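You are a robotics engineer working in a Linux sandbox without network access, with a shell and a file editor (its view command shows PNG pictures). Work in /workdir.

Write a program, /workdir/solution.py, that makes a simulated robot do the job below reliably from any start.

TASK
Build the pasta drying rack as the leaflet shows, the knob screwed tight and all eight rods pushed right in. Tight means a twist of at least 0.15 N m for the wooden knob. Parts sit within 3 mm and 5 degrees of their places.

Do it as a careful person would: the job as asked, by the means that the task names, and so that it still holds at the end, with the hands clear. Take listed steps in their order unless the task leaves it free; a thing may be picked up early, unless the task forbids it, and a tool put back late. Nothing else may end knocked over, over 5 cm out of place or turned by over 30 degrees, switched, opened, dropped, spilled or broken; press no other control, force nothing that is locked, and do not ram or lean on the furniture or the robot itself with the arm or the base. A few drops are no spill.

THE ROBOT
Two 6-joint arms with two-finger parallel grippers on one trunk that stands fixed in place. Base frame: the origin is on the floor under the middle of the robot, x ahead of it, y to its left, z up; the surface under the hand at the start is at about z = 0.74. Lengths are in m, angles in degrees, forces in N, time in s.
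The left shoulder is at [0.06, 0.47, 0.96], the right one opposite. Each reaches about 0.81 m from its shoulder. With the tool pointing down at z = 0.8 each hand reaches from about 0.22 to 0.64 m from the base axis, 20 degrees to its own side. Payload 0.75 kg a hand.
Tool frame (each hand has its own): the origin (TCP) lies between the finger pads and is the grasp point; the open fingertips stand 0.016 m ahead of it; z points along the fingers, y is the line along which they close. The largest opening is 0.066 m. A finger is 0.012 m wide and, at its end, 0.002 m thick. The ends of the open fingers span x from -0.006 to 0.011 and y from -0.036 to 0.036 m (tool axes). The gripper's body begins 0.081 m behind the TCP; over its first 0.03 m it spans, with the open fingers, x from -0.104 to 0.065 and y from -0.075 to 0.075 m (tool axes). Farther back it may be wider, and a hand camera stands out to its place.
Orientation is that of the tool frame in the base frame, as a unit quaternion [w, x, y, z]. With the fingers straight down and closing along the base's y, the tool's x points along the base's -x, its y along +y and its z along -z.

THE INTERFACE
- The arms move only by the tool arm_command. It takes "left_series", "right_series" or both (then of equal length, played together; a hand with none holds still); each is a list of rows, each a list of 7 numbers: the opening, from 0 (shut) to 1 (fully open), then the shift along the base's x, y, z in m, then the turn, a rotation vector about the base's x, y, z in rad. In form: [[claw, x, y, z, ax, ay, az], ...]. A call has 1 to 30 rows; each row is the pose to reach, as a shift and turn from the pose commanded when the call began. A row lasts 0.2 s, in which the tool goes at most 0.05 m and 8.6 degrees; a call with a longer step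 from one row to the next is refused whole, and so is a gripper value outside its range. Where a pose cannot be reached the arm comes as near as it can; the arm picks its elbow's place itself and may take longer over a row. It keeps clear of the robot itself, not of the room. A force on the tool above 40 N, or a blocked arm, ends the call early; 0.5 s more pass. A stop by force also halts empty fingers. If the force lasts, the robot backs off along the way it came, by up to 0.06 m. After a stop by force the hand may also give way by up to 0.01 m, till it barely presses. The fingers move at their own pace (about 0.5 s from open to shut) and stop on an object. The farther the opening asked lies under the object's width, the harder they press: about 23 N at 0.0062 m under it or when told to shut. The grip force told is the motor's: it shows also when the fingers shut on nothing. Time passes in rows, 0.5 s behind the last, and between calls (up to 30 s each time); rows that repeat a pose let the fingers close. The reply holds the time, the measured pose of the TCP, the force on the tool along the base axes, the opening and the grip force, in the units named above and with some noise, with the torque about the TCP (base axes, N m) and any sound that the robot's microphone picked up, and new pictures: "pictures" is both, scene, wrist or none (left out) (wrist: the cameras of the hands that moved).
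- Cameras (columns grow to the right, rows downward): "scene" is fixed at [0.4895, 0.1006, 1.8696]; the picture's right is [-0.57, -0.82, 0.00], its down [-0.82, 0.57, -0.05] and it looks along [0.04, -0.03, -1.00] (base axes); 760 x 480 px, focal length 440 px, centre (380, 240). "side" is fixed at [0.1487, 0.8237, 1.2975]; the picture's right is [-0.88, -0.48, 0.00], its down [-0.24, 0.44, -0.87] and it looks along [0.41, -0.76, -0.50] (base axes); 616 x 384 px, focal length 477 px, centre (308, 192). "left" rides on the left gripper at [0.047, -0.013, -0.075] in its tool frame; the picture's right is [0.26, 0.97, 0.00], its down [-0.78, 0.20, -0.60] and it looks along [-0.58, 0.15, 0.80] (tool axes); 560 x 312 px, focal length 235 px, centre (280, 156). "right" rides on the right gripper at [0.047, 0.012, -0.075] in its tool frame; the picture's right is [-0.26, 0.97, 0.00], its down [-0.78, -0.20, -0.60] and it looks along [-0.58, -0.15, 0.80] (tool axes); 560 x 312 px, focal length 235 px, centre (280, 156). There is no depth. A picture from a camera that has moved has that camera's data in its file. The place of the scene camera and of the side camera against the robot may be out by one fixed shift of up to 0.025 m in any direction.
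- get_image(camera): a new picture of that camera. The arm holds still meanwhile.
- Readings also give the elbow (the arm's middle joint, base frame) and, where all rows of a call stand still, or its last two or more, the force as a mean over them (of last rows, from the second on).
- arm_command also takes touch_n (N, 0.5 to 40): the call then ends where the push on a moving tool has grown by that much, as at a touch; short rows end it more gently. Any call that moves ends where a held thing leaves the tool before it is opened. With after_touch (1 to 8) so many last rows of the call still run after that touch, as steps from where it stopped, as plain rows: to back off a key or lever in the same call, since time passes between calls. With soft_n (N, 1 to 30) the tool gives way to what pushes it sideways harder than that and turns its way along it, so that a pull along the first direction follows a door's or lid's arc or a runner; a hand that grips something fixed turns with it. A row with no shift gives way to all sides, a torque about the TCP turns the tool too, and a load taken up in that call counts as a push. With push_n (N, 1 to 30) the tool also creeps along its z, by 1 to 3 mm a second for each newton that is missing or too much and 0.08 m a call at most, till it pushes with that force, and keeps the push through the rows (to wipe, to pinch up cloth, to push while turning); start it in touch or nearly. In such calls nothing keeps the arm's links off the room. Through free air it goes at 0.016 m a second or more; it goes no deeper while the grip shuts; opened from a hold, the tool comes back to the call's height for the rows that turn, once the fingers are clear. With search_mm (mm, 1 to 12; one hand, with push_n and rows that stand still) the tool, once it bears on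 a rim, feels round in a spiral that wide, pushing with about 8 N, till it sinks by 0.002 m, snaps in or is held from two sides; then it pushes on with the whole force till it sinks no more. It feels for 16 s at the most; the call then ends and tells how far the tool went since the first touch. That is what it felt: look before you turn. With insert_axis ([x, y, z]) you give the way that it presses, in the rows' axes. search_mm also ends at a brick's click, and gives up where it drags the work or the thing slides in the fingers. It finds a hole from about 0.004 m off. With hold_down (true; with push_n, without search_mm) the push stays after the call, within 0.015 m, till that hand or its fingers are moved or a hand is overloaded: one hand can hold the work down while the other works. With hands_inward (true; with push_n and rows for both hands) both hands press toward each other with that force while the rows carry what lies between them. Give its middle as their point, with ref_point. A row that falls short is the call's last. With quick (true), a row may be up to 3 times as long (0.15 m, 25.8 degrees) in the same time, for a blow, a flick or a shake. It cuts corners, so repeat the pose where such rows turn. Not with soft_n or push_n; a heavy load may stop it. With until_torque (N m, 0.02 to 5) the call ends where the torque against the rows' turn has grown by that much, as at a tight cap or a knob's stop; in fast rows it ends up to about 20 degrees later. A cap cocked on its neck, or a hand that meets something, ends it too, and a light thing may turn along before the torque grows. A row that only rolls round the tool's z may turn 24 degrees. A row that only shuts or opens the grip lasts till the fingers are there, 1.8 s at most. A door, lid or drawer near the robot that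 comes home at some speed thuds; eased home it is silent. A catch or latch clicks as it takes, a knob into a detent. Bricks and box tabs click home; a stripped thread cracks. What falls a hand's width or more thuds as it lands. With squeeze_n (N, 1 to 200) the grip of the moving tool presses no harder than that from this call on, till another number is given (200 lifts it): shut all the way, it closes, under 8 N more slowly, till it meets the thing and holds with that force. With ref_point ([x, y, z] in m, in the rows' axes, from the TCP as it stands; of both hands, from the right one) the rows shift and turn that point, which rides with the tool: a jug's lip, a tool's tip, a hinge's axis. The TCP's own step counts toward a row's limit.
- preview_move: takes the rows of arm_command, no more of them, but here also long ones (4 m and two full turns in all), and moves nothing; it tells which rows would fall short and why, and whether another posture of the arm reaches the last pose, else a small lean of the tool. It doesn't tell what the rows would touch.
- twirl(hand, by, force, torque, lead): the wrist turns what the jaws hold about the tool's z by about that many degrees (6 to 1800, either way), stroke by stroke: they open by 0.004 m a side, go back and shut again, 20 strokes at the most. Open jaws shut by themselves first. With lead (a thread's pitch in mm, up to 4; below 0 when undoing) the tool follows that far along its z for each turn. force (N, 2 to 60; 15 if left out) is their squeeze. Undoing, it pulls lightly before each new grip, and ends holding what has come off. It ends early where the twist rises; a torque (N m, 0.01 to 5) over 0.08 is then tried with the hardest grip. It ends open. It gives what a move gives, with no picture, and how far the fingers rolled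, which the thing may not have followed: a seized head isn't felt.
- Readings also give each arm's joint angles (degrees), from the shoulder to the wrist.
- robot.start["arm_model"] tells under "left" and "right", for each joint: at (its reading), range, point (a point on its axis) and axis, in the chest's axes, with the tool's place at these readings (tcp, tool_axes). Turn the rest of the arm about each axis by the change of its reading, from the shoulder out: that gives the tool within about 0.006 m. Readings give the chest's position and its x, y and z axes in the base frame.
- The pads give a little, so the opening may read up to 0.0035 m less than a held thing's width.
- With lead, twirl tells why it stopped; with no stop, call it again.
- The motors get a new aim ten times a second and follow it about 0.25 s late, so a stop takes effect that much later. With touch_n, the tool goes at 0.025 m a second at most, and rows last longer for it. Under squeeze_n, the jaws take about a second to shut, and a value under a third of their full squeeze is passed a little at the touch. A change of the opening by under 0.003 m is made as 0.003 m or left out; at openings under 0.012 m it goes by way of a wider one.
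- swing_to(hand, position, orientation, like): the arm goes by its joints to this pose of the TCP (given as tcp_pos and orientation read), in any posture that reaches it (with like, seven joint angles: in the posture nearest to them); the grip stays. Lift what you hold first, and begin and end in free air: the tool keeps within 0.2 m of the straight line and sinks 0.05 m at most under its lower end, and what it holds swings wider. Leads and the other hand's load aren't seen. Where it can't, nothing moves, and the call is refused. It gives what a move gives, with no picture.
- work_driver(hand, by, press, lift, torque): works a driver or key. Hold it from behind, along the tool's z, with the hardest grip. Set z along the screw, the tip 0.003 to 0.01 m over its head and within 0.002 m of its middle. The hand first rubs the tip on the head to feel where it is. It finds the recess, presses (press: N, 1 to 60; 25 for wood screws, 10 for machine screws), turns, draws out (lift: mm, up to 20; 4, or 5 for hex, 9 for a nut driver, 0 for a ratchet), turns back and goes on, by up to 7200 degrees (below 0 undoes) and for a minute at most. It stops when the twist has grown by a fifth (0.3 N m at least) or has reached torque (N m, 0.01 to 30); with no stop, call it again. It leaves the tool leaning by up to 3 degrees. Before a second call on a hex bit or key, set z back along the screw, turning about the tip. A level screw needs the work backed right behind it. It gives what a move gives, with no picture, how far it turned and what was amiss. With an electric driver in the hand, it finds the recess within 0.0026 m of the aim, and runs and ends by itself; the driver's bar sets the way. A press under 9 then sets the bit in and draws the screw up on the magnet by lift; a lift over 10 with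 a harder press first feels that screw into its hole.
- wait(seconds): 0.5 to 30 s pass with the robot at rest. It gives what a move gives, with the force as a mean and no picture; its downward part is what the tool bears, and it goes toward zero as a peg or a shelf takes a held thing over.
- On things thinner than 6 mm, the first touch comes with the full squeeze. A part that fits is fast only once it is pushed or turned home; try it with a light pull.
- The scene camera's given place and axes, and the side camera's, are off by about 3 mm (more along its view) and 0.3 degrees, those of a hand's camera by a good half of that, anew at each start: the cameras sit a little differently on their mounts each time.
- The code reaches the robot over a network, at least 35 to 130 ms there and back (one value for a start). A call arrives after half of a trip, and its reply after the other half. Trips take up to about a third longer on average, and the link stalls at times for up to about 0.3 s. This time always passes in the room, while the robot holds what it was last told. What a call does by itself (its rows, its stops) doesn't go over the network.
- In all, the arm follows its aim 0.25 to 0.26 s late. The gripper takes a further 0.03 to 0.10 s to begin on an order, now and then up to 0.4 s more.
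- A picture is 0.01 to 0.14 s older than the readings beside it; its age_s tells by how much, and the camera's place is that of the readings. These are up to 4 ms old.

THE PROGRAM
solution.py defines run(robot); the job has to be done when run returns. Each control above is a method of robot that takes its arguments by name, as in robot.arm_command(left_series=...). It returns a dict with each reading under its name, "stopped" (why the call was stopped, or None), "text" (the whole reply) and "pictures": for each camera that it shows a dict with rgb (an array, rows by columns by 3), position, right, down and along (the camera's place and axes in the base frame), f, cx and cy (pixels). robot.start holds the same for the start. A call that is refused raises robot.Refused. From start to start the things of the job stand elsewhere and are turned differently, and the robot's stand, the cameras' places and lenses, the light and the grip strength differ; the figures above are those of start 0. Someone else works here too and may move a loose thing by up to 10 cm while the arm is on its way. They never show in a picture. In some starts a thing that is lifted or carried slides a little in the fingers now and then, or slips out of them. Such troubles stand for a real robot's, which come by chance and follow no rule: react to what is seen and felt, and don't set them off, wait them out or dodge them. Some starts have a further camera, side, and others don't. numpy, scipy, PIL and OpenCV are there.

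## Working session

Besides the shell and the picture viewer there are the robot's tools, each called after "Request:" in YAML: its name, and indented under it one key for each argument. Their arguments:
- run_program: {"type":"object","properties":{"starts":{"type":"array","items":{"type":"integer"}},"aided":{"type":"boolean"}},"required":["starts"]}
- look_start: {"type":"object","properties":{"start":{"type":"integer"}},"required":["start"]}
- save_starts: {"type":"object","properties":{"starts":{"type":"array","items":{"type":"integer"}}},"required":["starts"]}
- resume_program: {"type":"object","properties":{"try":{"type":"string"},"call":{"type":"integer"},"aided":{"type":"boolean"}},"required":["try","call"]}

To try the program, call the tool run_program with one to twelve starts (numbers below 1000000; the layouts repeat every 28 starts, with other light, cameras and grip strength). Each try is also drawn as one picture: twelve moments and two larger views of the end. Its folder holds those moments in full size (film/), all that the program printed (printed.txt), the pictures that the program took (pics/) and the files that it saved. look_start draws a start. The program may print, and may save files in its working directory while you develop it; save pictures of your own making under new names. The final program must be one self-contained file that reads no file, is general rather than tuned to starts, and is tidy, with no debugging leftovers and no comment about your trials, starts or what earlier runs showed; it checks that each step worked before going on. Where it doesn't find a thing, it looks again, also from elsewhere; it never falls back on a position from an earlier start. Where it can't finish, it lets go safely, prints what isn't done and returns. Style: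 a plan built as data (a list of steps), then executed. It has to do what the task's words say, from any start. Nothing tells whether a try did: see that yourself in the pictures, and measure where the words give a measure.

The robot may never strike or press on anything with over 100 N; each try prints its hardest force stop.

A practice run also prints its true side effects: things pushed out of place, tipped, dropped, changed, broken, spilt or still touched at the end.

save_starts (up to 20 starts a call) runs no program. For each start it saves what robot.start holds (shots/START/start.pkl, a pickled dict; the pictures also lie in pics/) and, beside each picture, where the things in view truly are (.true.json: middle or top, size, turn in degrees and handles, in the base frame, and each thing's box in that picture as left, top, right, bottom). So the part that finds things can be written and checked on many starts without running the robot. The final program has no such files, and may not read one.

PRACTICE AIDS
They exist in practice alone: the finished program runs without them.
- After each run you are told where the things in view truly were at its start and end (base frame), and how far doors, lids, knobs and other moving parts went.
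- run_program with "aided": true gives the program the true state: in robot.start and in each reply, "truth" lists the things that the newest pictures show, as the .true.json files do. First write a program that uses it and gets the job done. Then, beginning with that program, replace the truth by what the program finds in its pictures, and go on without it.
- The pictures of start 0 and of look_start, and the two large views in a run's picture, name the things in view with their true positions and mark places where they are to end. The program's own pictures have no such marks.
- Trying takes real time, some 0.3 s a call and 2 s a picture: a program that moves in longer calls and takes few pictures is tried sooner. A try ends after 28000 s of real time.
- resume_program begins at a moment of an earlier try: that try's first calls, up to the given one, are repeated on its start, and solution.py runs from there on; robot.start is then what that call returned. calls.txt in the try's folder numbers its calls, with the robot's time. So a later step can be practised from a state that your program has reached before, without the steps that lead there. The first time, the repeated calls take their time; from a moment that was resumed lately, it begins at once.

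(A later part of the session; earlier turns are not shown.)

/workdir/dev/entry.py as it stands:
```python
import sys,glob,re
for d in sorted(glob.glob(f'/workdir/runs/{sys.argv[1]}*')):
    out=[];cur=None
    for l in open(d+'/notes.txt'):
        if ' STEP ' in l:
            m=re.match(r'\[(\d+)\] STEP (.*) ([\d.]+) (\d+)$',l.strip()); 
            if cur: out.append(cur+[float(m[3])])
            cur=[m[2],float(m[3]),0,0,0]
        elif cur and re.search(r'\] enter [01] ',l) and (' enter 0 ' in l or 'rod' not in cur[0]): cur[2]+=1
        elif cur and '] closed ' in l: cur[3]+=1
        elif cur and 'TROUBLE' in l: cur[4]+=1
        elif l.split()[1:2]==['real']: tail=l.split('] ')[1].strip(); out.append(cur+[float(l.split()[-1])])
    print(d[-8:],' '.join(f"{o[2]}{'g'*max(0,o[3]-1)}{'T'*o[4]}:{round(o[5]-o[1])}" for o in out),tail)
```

```bash
cd /workdir; awk '/STEP slide the spacer/,/STEP slide the dark/' runs/033_start170/notes.txt | grep "locate\|settle" | cut -c1-260 | head -32; cat dev/fits.py; python3 dev/fits.py 033_start170 2 0.7 136 159 180
```

```text
[129] locate ['right'] 1.5 {'spacer': (0.81, 82, [-3.1, 0.6, 0.3, 0.0, -0.1, 0.3])}
[130] settle 0 [0.18 0.82 1.18]
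[131] locate ['right'] 1.5 {'spacer': (0.84, 109, [0.1, 0.1, 0.4, -0.0, -0.0, -0.1])}
[132] settle 0 [-0.31  0.38 -0.37]
[133] locate ['right'] 0.7 {'spacer': (0.82, 124, [-0.1, -0.6, 0.8, -0.0, -0.1, -0.6])}
[136] locate ['right'] 1.0 {'spacer': (0.85, 93, [1.9, 0.3, -1.1, -0.0, -0.2, -0.2])}
[142] locate ['right', 'left'] 1 {'spacer': (0.75, 137, [0.1, 0.2, -0.4, -0.3, 0.0, -0.1]), 'post': (0.54, 73, [-0.0, 0.0, -0.2, -0.1, 0.3, -0.2]), 'pale hub': (0.79, 94, [0.1, -0.0, 0.4, -0.1, 0.1, -0.2]), 'foot': (0, 0, [-0.5, 0.3, -0.4, -0.2, -0.0, 0.4])}
[142] locate ['right', 'left'] 4 {'spacer': (0.75, 137, [0.1, -0.0, -0.4, 0.4, -0.1, 0.2]), 'post': (0.53, 73, [-0.0, -0.0, -0.1, -0.0, 1.9, -0.5]), 'pale hub': (0.8, 92, [0.1, -0.0, 0.1, -0.2, 0.5, -0.6]), 'foot': (0, 0, [0.2, -5.9, -0.2, -0.0, 0.0, 1.2])}
[142] locate ['right', 'left'] 9 {'spacer': (0.75, 138, [0.1, 0.2, -0.4, -0.3, 0.0, -0.1]), 'post': (0.56, 74, [-0.0, -0.0, -0.2, -0.0, 1.3, -0.6]), 'pale hub': (0.77, 91, [0.0, -0.0, 0.6, -0.1, 0.2, -0.8]), 'foot': (0, 0, [-0.6, -3.4, -0.4, -0.0, 0.0, 1.6])}
[147] settle 2 [ 0.27 -0.42  2.54]
[149] locate ['right', 'left'] 1 {'spacer': (0.73, 135, [-0.2, -0.1, 0.0, 0.1, 1.1, 0.2]), 'post': (0.55, 53, [-0.0, -0.0, 0.1, -0.4, -0.3, -0.4]), 'pale hub': (0.85, 110, [-0.0, 0.2, -0.4, -0.5, -0.3, -0.1]), 'foot': (0, 0, [1.3, -1.4, 0.2, -0.1, -0.1, 0.0])}
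[149] locate ['right', 'left'] 4 {'spacer': (0.73, 134, [-0.3, -0.1, 0.0, 0.1, 1.1, 0.1]), 'post': (0.62, 53, [-0.0, -0.0, 0.5, -0.7, -0.1, -0.4]), 'pale hub': (0.85, 111, [-0.1, 0.2, -1.9, -0.7, -0.3, -0.3]), 'foot': (0, 0, [2.3, -2.1, 1.4, -0.0, -0.0, 0.3])}
[149] locate ['right', 'left'] 9 {'spacer': (0.73, 135, [-0.3, -0.1, 0.0, 0.2, 1.1, 0.2]), 'post': (0.57, 50, [-0.0, -0.0, 0.3, -0.8, 1.5, -0.4]), 'pale hub': (0.81, 105, [-0.0, 0.1, -0.5, -0.6, 0.1, -0.2]), 'foot': (0, 0, [2.8, -6.7, 0.7, -0.0, -0.0, 0.1])}
[151] settle 0 [-0.11 -0.45 -1.56]
[153] locate ['right', 'left'] 1 {'spacer': (0.74, 136, [0.1, 0.0, -0.1, -0.0, 0.1, 0.0]), 'post': (0.74, 73, [0.0, 0.0, 0.0, 0.1, 0.3, -0.1]), 'pale hub': (0.81, 116, [0.1, -0.1, -0.0, 0.2, 0.1, 0.2]), 'foot': (0, 0, [-0.0, -1.0, 0.3, -0.1, -0.1, -0.1])}
[157] settle 1 [ 0.02 -0.14  0.21]
[159] locate ['right', 'left'] 1 {'spacer': (0.73, 134, [-0.0, -0.0, 0.0, -0.0, 0.0, 0.2]), 'post': (0.6, 58, [0.0, 0.0, -0.1, 0.1, -0.5, 0.0]), 'pale hub': (0.79, 105, [-0.1, -0.1, 0.0, 0.1, -0.0, 0.0]), 'foot': (0, 0, [-0.4, 0.3, -0.2, -0.1, -0.0, -0.0])}
[159] locate ['right', 'left'] 4 {'spacer': (0.73, 134, [-0.0, -0.1, 0.1, 0.2, 0.1, 0.3]), 'post': (0.66, 65, [0.0, -0.0, 0.1, -0.3, -0.2, 0.1]), 'pale hub': (0.81, 111, [-0.1, 0.1, -1.2, -0.2, -0.0, -0.2]), 'foot': (0, 0, [1.2, -0.1, 0.8, -0.0, -0.0, 0.1])}
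[159] locate ['right', 'left'] 9 {'spacer': (0.73, 135, [-0.0, -0.1, 0.1, 0.2, 0.1, 0.2]), 'post': (0.66, 64, [0.0, -0.0, 0.1, -0.4, -0.2, 0.1]), 'pale hub': (0.81, 111, [-0.1, 0.1, -1.3, -0.3, 0.0, -0.2]), 'foot': (0, 0, [1.3, 0.0, 0.8, -0.0, -0.0, 0.1])}
[169] locate ['right', 'left'] 1 {'spacer': (0.71, 129, [0.0, 0.3, -0.6, -0.3, 1.4, -0.6]), 'post': (0.58, 67, [0.0, -0.0, 0.1, 0.2, 0.2, 0.1]), 'pale hub': (0.8, 94, [0.0, -0.0, 0.3, 0.3, 0.3, 0.0]), 'foot': (0, 0, [-0.4, 0.4, 0.3, -0.1, 0.0, 0.1])}
[169] locate ['right', 'left'] 4 {'spacer': (0.7, 127, [-0.2, -0.0, 0.3, -0.0, 0.1, -0.0]), 'post': (0.49, 58, [-0.0, -0.0, -0.1, -0.5, 0.3, 0.1]), 'pale hub': (0.82, 95, [0.0, 0.1, 0.4, -0.3, 0.2, -0.6]), 'foot': (0, 0, [2.2, -1.1, -0.5, -0.0, -0.0, 0.9])}
[169] locate ['right', 'left'] 9 {'spacer': (0.72, 131, [-0.2, -0.1, 0.3, 0.1, 0.1, 0.1]), 'post': (0.54, 62, [-0.0, -0.0, 0.1, -0.5, 0.4, 0.0]), 'pale hub': (0.78, 93, [0.0, 0.1, 0.7, -0.2, 0.2, -0.7]), 'foot': (0, 0, [1.9, 0.5, 0.0, -0.0, -0.0, 1.0])}
[170] settle 0 [-0.27 -0.29  0.75]
[172] locate ['right', 'left'] 1 {'spacer': (0.71, 128, [0.2, 0.2, -0.3, -0.1, 0.1, -0.0]), 'post': (0.59, 61, [-0.0, -0.0, -0.1, -0.4, -0.3, -0.1]), 'pale hub': (0.82, 106, [0.0, 0.2, -0.4, -0.5, -0.3, -0.2]), 'foot': (0, 0, [1.2, -0.7, 0.1, -0.0, -0.1, -0.0]
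[172] locate ['right', 'left'] 4 {'spacer': (0.71, 128, [0.2, 0.1, -0.3, -0.0, 0.0, -0.0]), 'post': (0.67, 67, [-0.0, -0.0, 0.2, -0.5, -0.4, -0.0]), 'pale hub': (0.83, 107, [-0.0, 0.1, -2.0, -0.4, -0.3, -0.9]), 'foot': (0, 0, [1.6, -0.2, 1.3, -0.0, -0.0, 0.7])
[172] locate ['right', 'left'] 9 {'spacer': (0.71, 127, [0.1, 0.1, -0.3, 0.0, 0.0, -0.0]), 'post': (0.69, 67, [-0.0, -0.0, 0.2, -0.6, -0.4, -0.0]), 'pale hub': (0.83, 107, [-0.0, 0.1, -2.0, -0.5, -0.3, -0.8]), 'foot': (0, 0, [1.8, -0.0, 1.3, 0.0, -0.0, 0.7])}
[178] settle 2 [ 0.1  -0.06 -2.02]
[180] locate ['right', 'left'] 1 {'spacer': (0.72, 129, [0.1, 0.1, -0.1, -0.1, 0.1, 0.0]), 'post': (0.68, 67, [-0.0, 0.0, -0.5, 0.2, -0.2, -0.3]), 'pale hub': (0.83, 112, [-0.1, -0.1, 1.5, 0.1, -0.3, 0.4]), 'foot': (0, 0, [-0.4, -0.0, -0.6, 0.0, -0.1, -0.3])}
[180] locate ['right', 'left'] 4 {'spacer': (0.72, 130, [0.1, 0.1, -0.1, -0.2, 0.1, -0.0]), 'post': (0.7, 69, [-0.0, 0.0, -0.3, 0.3, 0.8, -0.1]), 'pale hub': (0.8, 107, [-0.0, -0.1, 1.1, 0.2, -0.2, 0.6]), 'foot': (0, 0, [-1.0, -3.2, -0.1, -0.0, -0.0, -0.8])}
[190] locate ['right', 'left'] 1 {'spacer': (0.71, 112, [0.6, -0.1, -1.6, -0.1, 0.8, -0.2]), 'post': (0.54, 60, [-0.0, -0.0, 0.2, 0.2, 0.5, 0.3]), 'pale hub': (0.79, 94, [0.2, -0.1, 0.6, 0.3, 0.6, 0.0]), 'foot': (0, 0, [-0.4, -0.2, 0.1, -0.1, -0.0, -0.0])}
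[190] locate ['right', 'left'] 4 {'spacer': (0.71, 130, [-0.1, 0.0, 0.2, -0.0, 0.1, -0.2]), 'post': (0.56, 65, [-0.0, -0.0, 0.3, 0.4, 0.5, 0.3]), 'pale hub': (0.82, 93, [0.1, -0.1, -1.4, 0.3, 0.3, 0.2]), 'foot': (0, 0, [-1.2, -0.9, 0.6, -0.0, -0.0, -0.2])}
[190] locate ['right', 'left'] 9 {'spacer': (0.71, 129, [-1.0, -0.2, 2.0, 0.3, -1.6, -0.2]), 'post': (0.57, 72, [-0.0, -0.0, 0.2, 0.7, 0.6, 0.3]), 'pale hub': (0.81, 93, [0.1, 0.0, -1.3, 0.3, 0.4, 0.8]), 'foot': (0, 0, [-2.9, -0.5, 0.2, -0.0, 0.0, -1.1])}
# fits.py run cols scale [tag | call numbers]
from load import *
F=pickle.load(open(rundir(sys.argv[1])+'/fits.pkl','rb')); sel=sys.argv[4:]; sc=float(sys.argv[3])
sheet([cv2.resize(cv2.imdecode(np.frombuffer(b,np.uint8),1),None,fx=sc,fy=sc,interpolation=cv2.INTER_AREA) for c,t,b in F if not sel or t in sel or str(c) in sel],int(sys.argv[2]))
```

View /workdir/pics/m1.png

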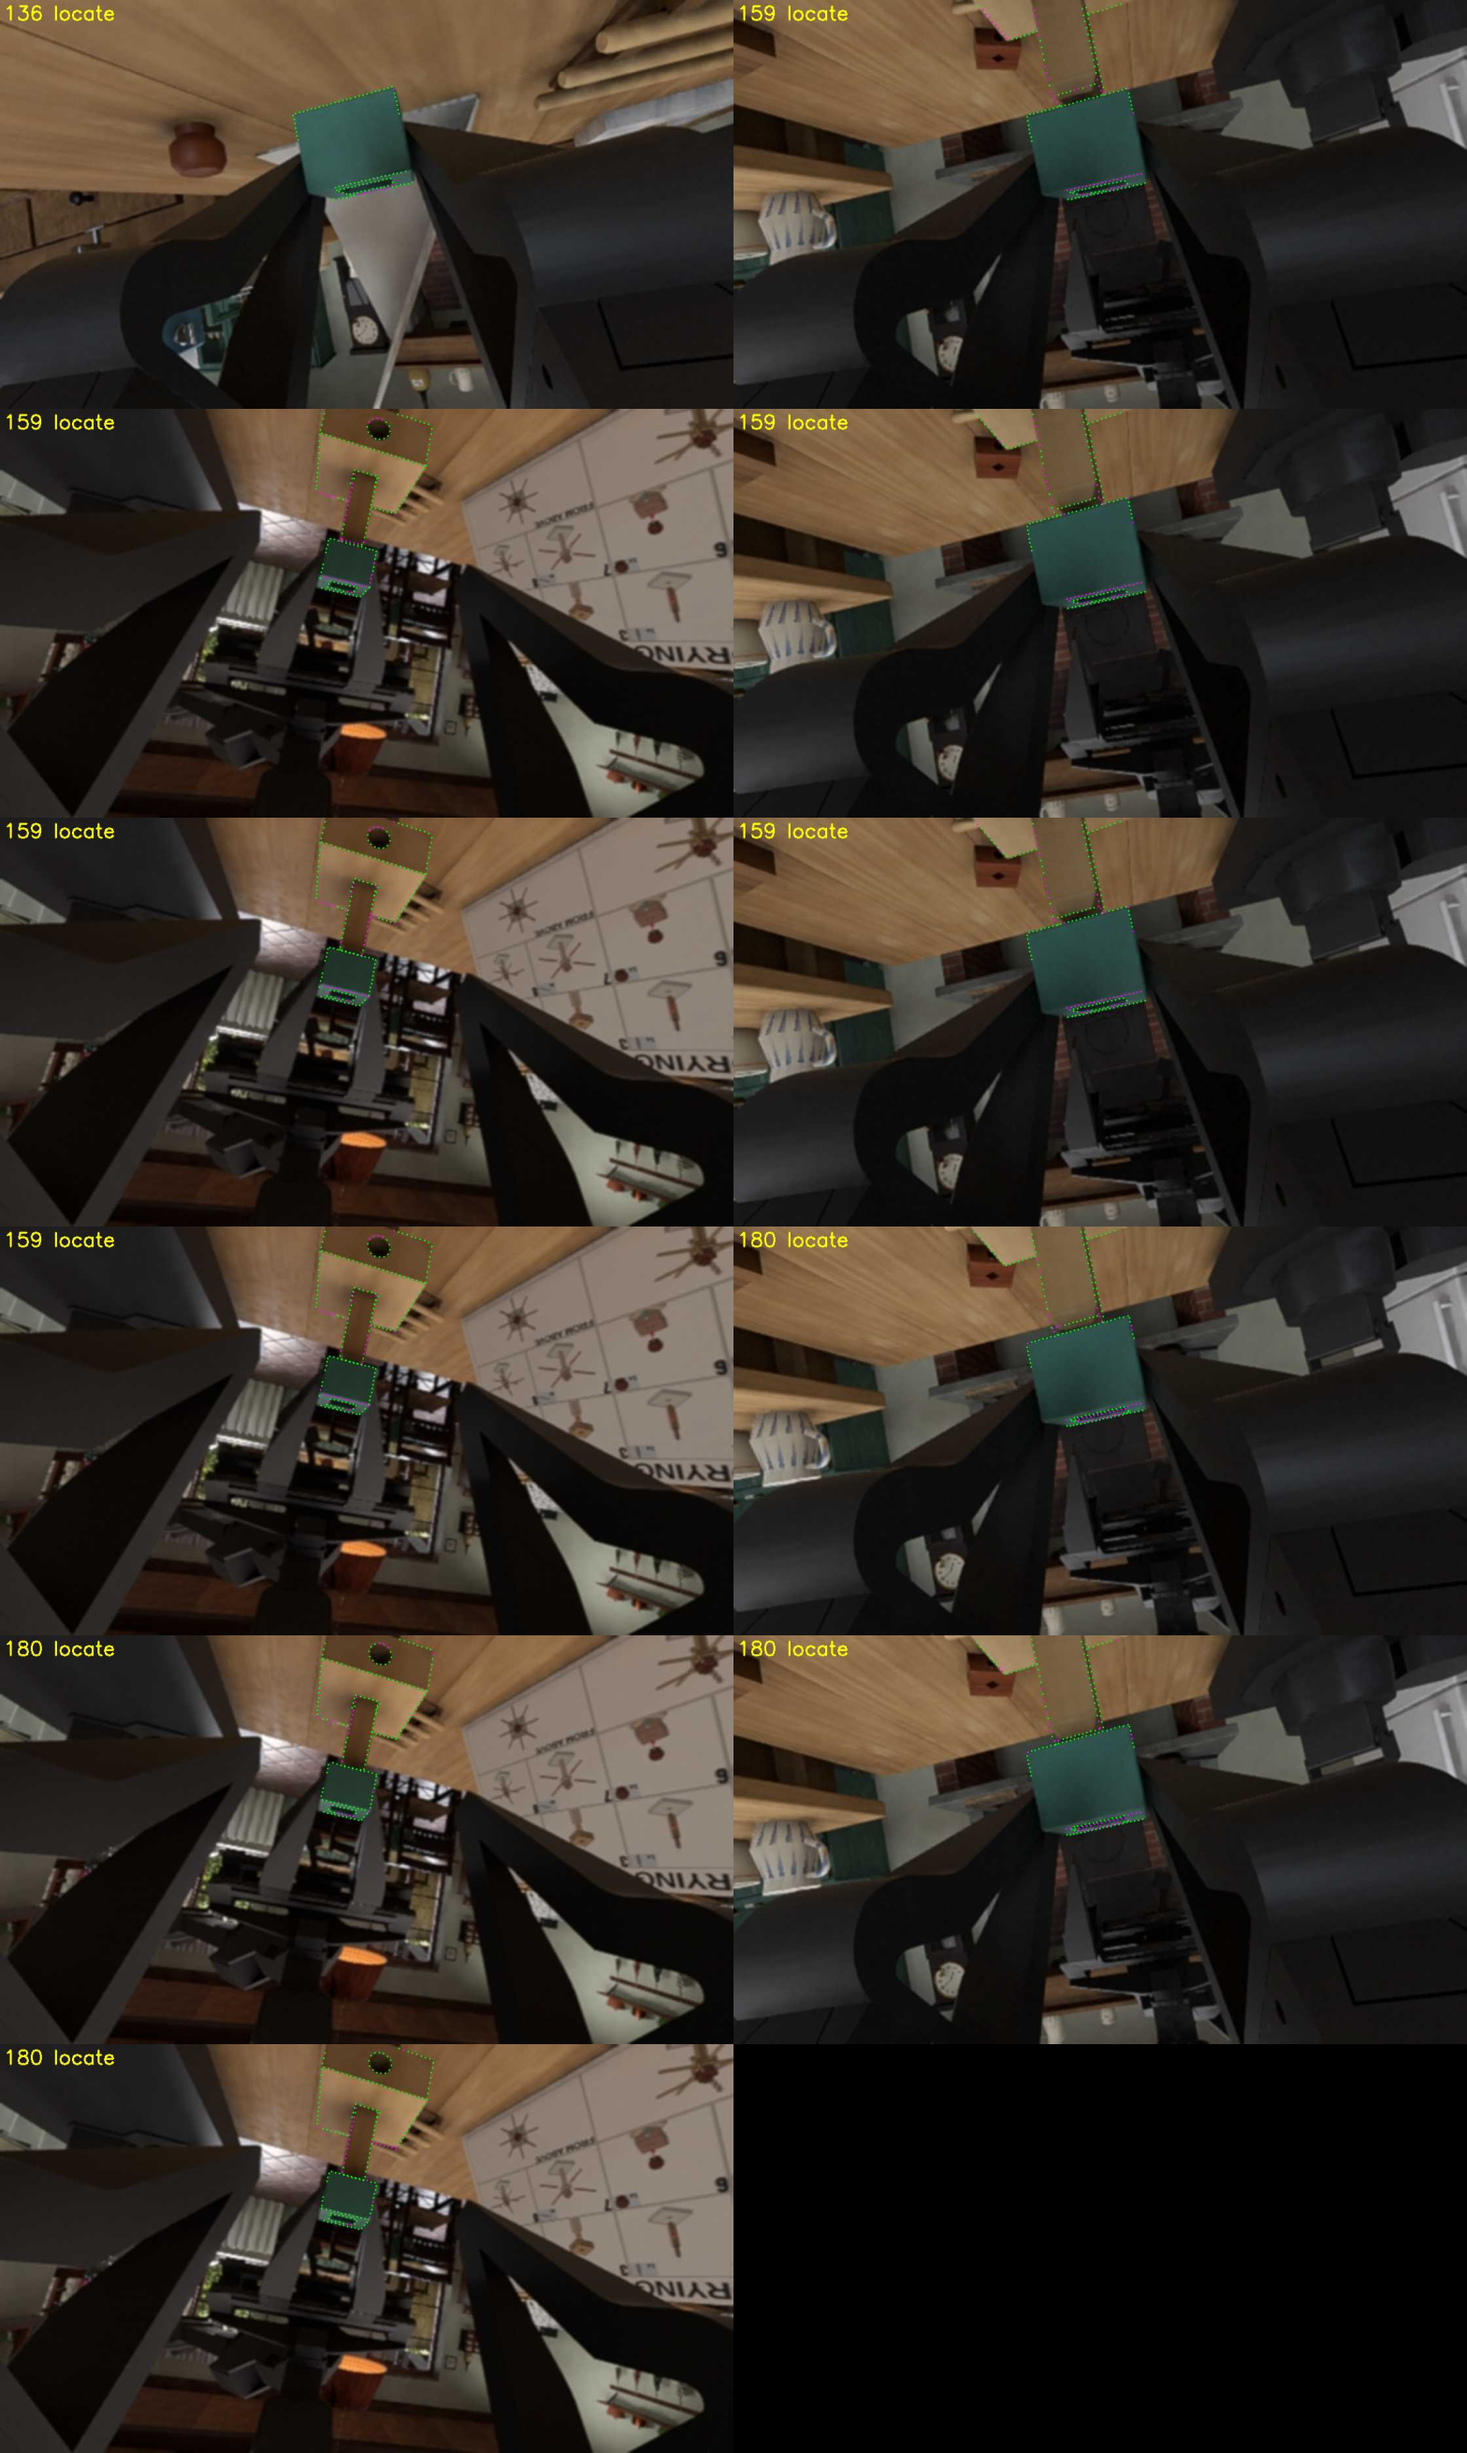

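```bash
cd /workdir; for s in 168 187; do echo == $s; awk '/STEP check rod 1 of the pale/,0' runs/033_start$s/notes.txt | grep "STEP\|TROUBLE\|shortfall\|gauge\|closed\|pushed" | cut -c1-190; done; python3 dev/entry.py 033 | cut -c1-400
```

```text
== 168
[1188] STEP check rod 1 of the pale hub 2191.8 333
[1196] gauge rod 1 0.84 0.13 98.7
[1196] shortfall rod 1 [0.77 0.04 2.53] True ([0.377, 0.158, 0.938], 147.0, 93) ([0.323, 0.075, 0.942], 148.0, 0)
[1196] STEP check rod 1 of the dark hub 2212.0 337
[1198] gauge rod 3 0.95 0.66 98.6
[1198] gauge rod 3 0.95 0.71 98.6
[1198] shortfall rod 3 [0.66 0.1  2.06] False ([0.299, 0.171, 0.986], -167.0, 93) ([0.323, 0.075, 0.99], -77.0, 0)
[1202] gauge rod 3 0.91 0.84 99.3
[1202] gauge rod 3 0.91 0.25 99.1
[1202] shortfall rod 3 [1.19 0.03 2.6 ] True ([0.299, 0.171, 0.986], -167.0, 93) ([0.323, 0.075, 0.99], -77.0, 0)
[1202] STEP check rod 3 of the pale hub 2219.6 340
[1204] gauge rod 2 0.91 1.32 97.3
[1204] gauge rod 2 0.91 1.32 97.4
[1204] shortfall rod 2 [-0.55  0.15  2.6 ] False ([0.241, 0.129, 0.938], -130.0, 93) ([0.323, 0.075, 0.942], 148.0, 0)
[1208] gauge rod 2 0.88 0.2 98.8
[1208] shortfall rod 2 [0.88 0.06 2.49] True ([0.241, 0.129, 0.938], -130.0, 93) ([0.323, 0.075, 0.942], 148.0, 0)
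[1208] STEP check rod 3 of the dark hub 2231.7 345
[1210] gauge rod 4 0.86 4.02 95.8
[1210] gauge rod 4 0.86 4.01 95.9
[1210] shortfall rod 4 [-2.06  0.14  2.33] False ([0.419, 0.096, 0.986], 103.0, 93) ([0.323, 0.075, 0.99], -77.0, 0)
[1215] gauge rod 4 0.74 1.15 98.3
[1215] gauge rod 4 0.76 0.39 99.2
[1215] shortfall rod 4 [1.25 0.23 2.24] True ([0.419, 0.096, 0.986], 103.0, 93) ([0.323, 0.075, 0.99], -77.0, 0)
[1215] STEP check rod 2 of the pale hub 2243.8 348
[1223] gauge rod 8 0.76 0.52 98.3
[1223] shortfall rod 8 [0.32 0.18 2.13] True ([0.271, -0.008, 0.938], 56.0, 93) ([0.323, 0.075, 0.942], 148.0, 0)
[1223] STEP check rod 2 of the dark hub 2262.3 351
[1225] gauge rod 6 0.9 6.0 97.9
[1225] gauge rod 6 0.9 6.0 97.9
[1225] shortfall rod 6 [-0.02  0.08  2.38] False ([0.349, -0.02, 0.986], 13.0, 93) ([0.323, 0.075, 0.99], -77.0, 0)
[1230] gauge rod 6 0.84 0.24 98.1
[1230] shortfall rod 6 [0.19 0.18 2.7 ] True ([0.349, -0.02, 0.986], 13.0, 93) ([0.323, 0.075, 0.99], -77.0, 0)
[1230] STEP check rod 4 of the pale hub 2275.0 354
[1239] gauge rod 7 0.69 1.0 98.6
[1239] gauge rod 7 0.69 0.99 98.6
[1239] shortfall rod 7 [0.65 0.11 2.27] False ([0.408, 0.025, 0.939], 57.0, 93) ([0.323, 0.075, 0.942], 148.0, 0)
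[1246] gauge rod 7 0.8 0.76 100.0
[1246] gauge rod 7 0.76 0.74 100.0
[1246] shortfall rod 7 [2.03 0.15 2.48] False ([0.408, 0.025, 0.939], 57.0, 93) ([0.323, 0.075, 0.942], 148.0, 0)
[1246] TROUBLE the rod 7 cannot be reached to push it home 
[1260] gauge rod 7 0.73 0.99 99.3
[1260] gauge rod 7 0.73 0.99 99.3
[1260] shortfall rod 7 [1.38 0.05 2.32] False ([0.408, 0.025, 0.939], 57.0, 93) ([0.323, 0.075, 0.942], 148.0, 0)
[1267] gauge rod 7 0.81 0.71 99.9
[1267] gauge rod 7 0.77 0.69 99.8
[1267] shortfall rod 7 [1.91 0.18 2.46] False ([0.408, 0.025, 0.939], 57.0, 93) ([0.323, 0.075, 0.942], 148.0, 0)
[1267] STEP check rod 4 of the dark hub 2357.6 362
[1275] gauge rod 5 0.78 1.46 97.2
[1275] gauge rod 5 0.78 1.46 97.2
[1275] shortfall rod 5 [-0.74  0.29  1.94] False ([0.228, 0.052, 0.987], 106.0, 88) ([0.323, 0.075, 0.99], -77.0, 0)
[1281] gauge rod 5 0.92 1.05 98.8
[1281] gauge rod 5 0.83 0.12 99.0
[1281] shortfall rod 5 [1.07 0.29 1.94] True ([0.228, 0.052, 0.987], 106.0, 88) ([0.323, 0.075, 0.99], -77.0, 0)
== 187
[796] STEP check rod 1 of the pale hub 1485.2 197
[803] gauge rod 4 0.74 0.83 99.8
[803] gauge rod 4 0.74 0.83 99.8
[803] shortfall rod 4 [1.88 0.03 2.69] False ([0.29, 0.011, 0.938], 20.0, 87) ([0.324, -0.082, 0.942], 111.0, 0)
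[810] gauge rod 4 0.82 0.89 97.7
[810] gauge rod 4 0.77 0.22 103.7
[810] shortfall rod 4 [5.83 0.13 3.06] True ([0.29, 0.011, 0.938], 20.0, 87) ([0.324, -0.082, 0.942], 111.0, 0)
[824] closed rod 4 10.8 29.1 [ 1.   -0.61  0.09] ([0.29, 0.011, 0.938], 20.0, 87)
[827] pushed [-0.86  0.21  0.58] 0.3 ([0.29, 0.005, 0.945], 21.0, 91) ([0.326, -0.084, 0.88], -69.0, 1)
[832] gauge rod 4 0.85 6.0 97.9
[832] gauge rod 4 0.85 6.0 97.9
[832] shortfall rod 4 [0.   0.15 2.44] False ([0.289, 0.01, 0.938], 21.0, 87) ([0.324, -0.082, 0.942], 111.0, 0)
[838] gauge rod 4 0.95 0.56 97.9
[838] shortfall rod 4 [-0.09  0.06  2.09] True ([0.289, 0.01, 0.938], 21.0, 87) ([0.324, -0.082, 0.942], 111.0, 0)
[838] STEP check rod 1 of the dark hub 1582.4 211
[840] gauge rod 2 0.84 6.0 97.9
[840] gauge rod 2 0.84 6.0 97.9
[840] shortfall rod 2 [-0.01  0.08  2.39] False ([0.366, 0.008, 0.986], -24.0, 87) ([0.324, -0.082, 0.99], -24.0, 0)
[845] gauge rod 2 0.67 0.84 99.2
[845] gauge rod 2 0.7 0.25 99.4
[845] shortfall rod 2 [1.46 0.12 2.99] True ([0.366, 0.008, 0.986], -24.0, 87) ([0.324, -0.082, 0.99], -24.0, 0)
[845] STEP check rod 3 of the pale hub 1595.9 214
[853] gauge rod 3 0.89 2.0 99.0
[853] gauge rod 3 0.89 1.81 99.5
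[853] shortfall rod 3 [1.64 0.07 2.78] False ([0.417, -0.047, 0.938], 104.0, 87) ([0.324, -0.082, 0.942], 111.0, 0)
[858] gauge rod 3 0.73 1.34 105.3
[858] gauge rod 3 0.83 0.43 102.9
[858] shortfall rod 3 [5.03 0.21 3.62] True ([0.417, -0.047, 0.938], 104.0, 87) ([0.324, -0.082, 0.942], 111.0, 0)
[858] TROUBLE the rod 3 cannot be reached to push it home 
[871] gauge rod 3 0.91 1.72 99.3
[871] gauge rod 3 0.9 1.72 99.3
[871] shortfall rod 3 [1.45 0.04 2.83] False ([0.417, -0.047, 0.938], 104.0, 87) ([0.324, -0.082, 0.942], 111.0, 0)
[877] gauge rod 3 0.66 0.95 99.1
[877] gauge rod 3 0.78 0.38 99.6
[877] shortfall rod 3 [1.65 0.01 2.83] True ([0.417, -0.047, 0.938], 104.0, 87) ([0.324, -0.082, 0.942], 111.0, 0)
[877] STEP check rod 3 of the dark hub 1665.1 221
[884] gauge rod 1 0.69 1.04 99.9
[884] gauge rod 1 0.69 1.03 99.9
[884] shortfall rod 1 [2.   0.23 2.58] False ([0.234, -0.042, 0.986], -115.0, 93) ([0.324, -0.082, 0.99], -24.0, 0)
[890] gauge rod 1 0.69 1.78 104.1
[890] gauge rod 1 0.69 0.11 101.1
[890] shortfall rod 1 [3.19 0.35 2.92] True ([0.234, -0.042, 0.986], -115.0, 93) ([0.324, -0.082, 0.99], -24.0, 0)
[903] closed rod 1 10.4 28.9 [ 0.13 -0.04 -0.46] ([0.234, -0.042, 0.986], -115.0, 93)
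[906] pushed [-1.67  0.26  1.  ] -0.8 ([0.243, -0.048, 0.994], -113.0, 88) ([0.329, -0.084, 0.881], -69.0, 2)
[911] gauge rod 1 0.86 6.0 97.9
[911] gauge rod 1 0.86 6.0 97.9
[911] shortfall rod 1 [0.   0.05 2.26] False ([0.235, -0.042, 0.986], -115.0, 93) ([0.325, -0.082, 0.99], -24.0, 0)
[917] gauge rod 1 0.69 1.06 99.5
[917] gauge rod 1 0.79 0.15 99.8
[917] shortfall rod 1 [1.86 0.16 2.47] True ([0.235, -0.042, 0.986], -115.0, 93) ([0.325, -0.082, 0.99], -24.0, 0)
[917] STEP check rod 2 of the pale hub 1753.7 234
[923] gauge rod 5 0.93 0.15 98.5
[923] shortfall rod 5 [0.53 0.09 2.15] True ([0.36, -0.174, 0.939], -159.0, 87) ([0.325, -0.082, 0.942], 111.0, 0)
[923] STEP check rod 2 of the dark hub 1763.5 237
[925] gauge rod 7 0.86 6.0 97.9
[925] gauge rod 7 0.86 6.0 97.9
[925] shortfall rod 7 [0.   0.11 2.13] False ([0.284, -0.172, 0.986], 153.0, 87) ([0.325, -0.082, 0.99], -24.0, 0)
[929] gauge rod 7 0.7 0.16 98.7
[929] shortfall rod 7 [0.83 0.12 2.5 ] True ([0.284, -0.172, 0.986], 153.0, 87) ([0.325, -0.082, 0.99], -24.0, 0)
[929] STEP check rod 4 of the pale hub 1769.2 240
[931] gauge rod 6 0.73 6.0 97.9
[931] gauge rod 6 0.7 6.0 97.9
[931] shortfall rod 6 [0.   0.05 2.31] False ([0.233, -0.116, 0.939], 109.0, 87) ([0.325, -0.082, 0.942], 111.0, 0)
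[935] gauge rod 6 0.84 0.51 98.4
[935] shortfall rod 6 [0.46 0.19 1.89] True ([0.233, -0.116, 0.939], 109.0, 87) ([0.325, -0.082, 0.942], 111.0, 0)
[935] STEP check rod 4 of the dark hub 1776.9 244
[941] gauge rod 8 0.81 0.96 99.3
[941] gauge rod 8 0.81 0.96 99.3
[941] shortfall rod 8 [1.37 0.21 2.71] False ([0.415, -0.121, 0.986], -114.0, 87) ([0.325, -0.082, 0.99], -24.0, 0)
[947] gauge rod 8 0.88 1.66 99.6
[947] gauge rod 8 0.84 0.17 99.0
[947] shortfall rod 8 [1.08 0.31 2.72] True ([0.415, -0.121, 0.986], -114.0, 87) ([0.325, -0.082, 0.99], -24.0, 0)
start168 0:141 0TT:200 1:120 1:112 1:79 15TT:525 1:63 0:220 1:108 1:98 1:82 1:82 1:54 1:104 1:84 1:119 0:20 0:8 0:12 0:12 0:18 0:13 0T:83 0:45 real 3196 cpu 369 sim 2402.8
start170 0:139 0:0 1:88 1:79 8T:445 2:123 1:70 0:223 1:73 1:115 1:88 1ggTT:177 1:79 1:115 1:72 1:100 0:23 0:8 0:29 0:35 0:47 0:41 0:36 0:32 real 2910 cpu 298 sim 2236.3
start171 0:141 0T:190 1:64 1:63 1:60 7T:239 1:69 0:210 1:62 1:61 1:71 1:125 1:107 1:119 1:68 1:76 0:22 0:105 0:42 0:22 0:8 0:8 0:10 0:19 real 2618 cpu 306 sim 1963.2
start172 0:150 0:71 1:84 1:68 1:69 1:64 2:77 0:218 1:110 1:70 1:63 1:86 1:78 1:102 1:87 1:150 0:19 0:8 0:21 0:11 0:11 0:8 0:10 0:15 real 2199 cpu 220 sim 1647.9
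start174 0:141 0:0 1:111 1:66 1:52 1g:91 1:65 0:223 1:84 1:67 1:80 1:59 1:99 1:107 1:87 1:63 0:25 0:14 0:17 0:29 0:19 0:9 0:10 0:17 real 2046 cpu 230 sim 1535.4
start181 0:138 0:61 1:88 1:104 1:71 7TTT:309 1g:122 0:215 3:117 1:74 1:58 1gT:116 1:88 1:86 1:68 3:142 0:19 0:8 0:14 0:32 0:47 0:21 0:9 0:38 real 2805 cpu 326 sim 2045.9
start183 0:145 0:131 1:68 1:53 1:50 1T:102 1:63 0:213 1:58 1:63 1:82 1:71 1:121 1:68 1:92 1:54 0:17 0:14 0:38 0:34 0:38 0:22 0:15 0:16 real 2188 cpu 250 sim 1628.0
start185 0:141 0T:84 1:74 1g:127 1g:117 1:63 2g:162 0:215 1:65 1:83 1:80 1:72 1:85 1:90 1:70 1:74 0:19 0:74 0:10 0:10 0:41 0:20 0:26 0:30 real 2400 cpu 274 sim 1830.8
start187 0:138 0T:116 1:71 1:62 1:60 1:72 1:71 0:215 1:75 1:73 1:124 1:102 1:90 1:89 1:53 1:72 0:97 0:14 0T:69 0:89 0:10 0:6 0:8 0:37 real 2371 cpu 248 sim 1814.2
start189 0:147 0:64 1:105 1:58 1:70 3:102 2:110 0:223 1g:157 1:64 1:79 1:59 1:88 3:187 1:95 1:81 0:16 0:23 0:10 0:30 0:17 0:80 0:10 0:35 real 2553 cpu 266 sim 1908.9
start193 0:135 0:59 1:69 1:58 1:70 1:50 1:56 0:214 1:51 1:113 1:82 1:63 1:103 1:94 1:73 1:80 0:21 0:8 0:22 0:20 0:36 0:20 0:9 0:39 real 2135 cpu 229 sim 1545.1
start195 0:139 0:115 1:74 1:63 1:61 1gT:126 1:58 0:215 1:74 1:69 1:79 1:61 1:64 1gT:187 1:82 3:110 0:18 0:10 0:65 0:20 0:44 0:0 0:11 0:38 real 2348 cpu 239 sim 1781.6
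```

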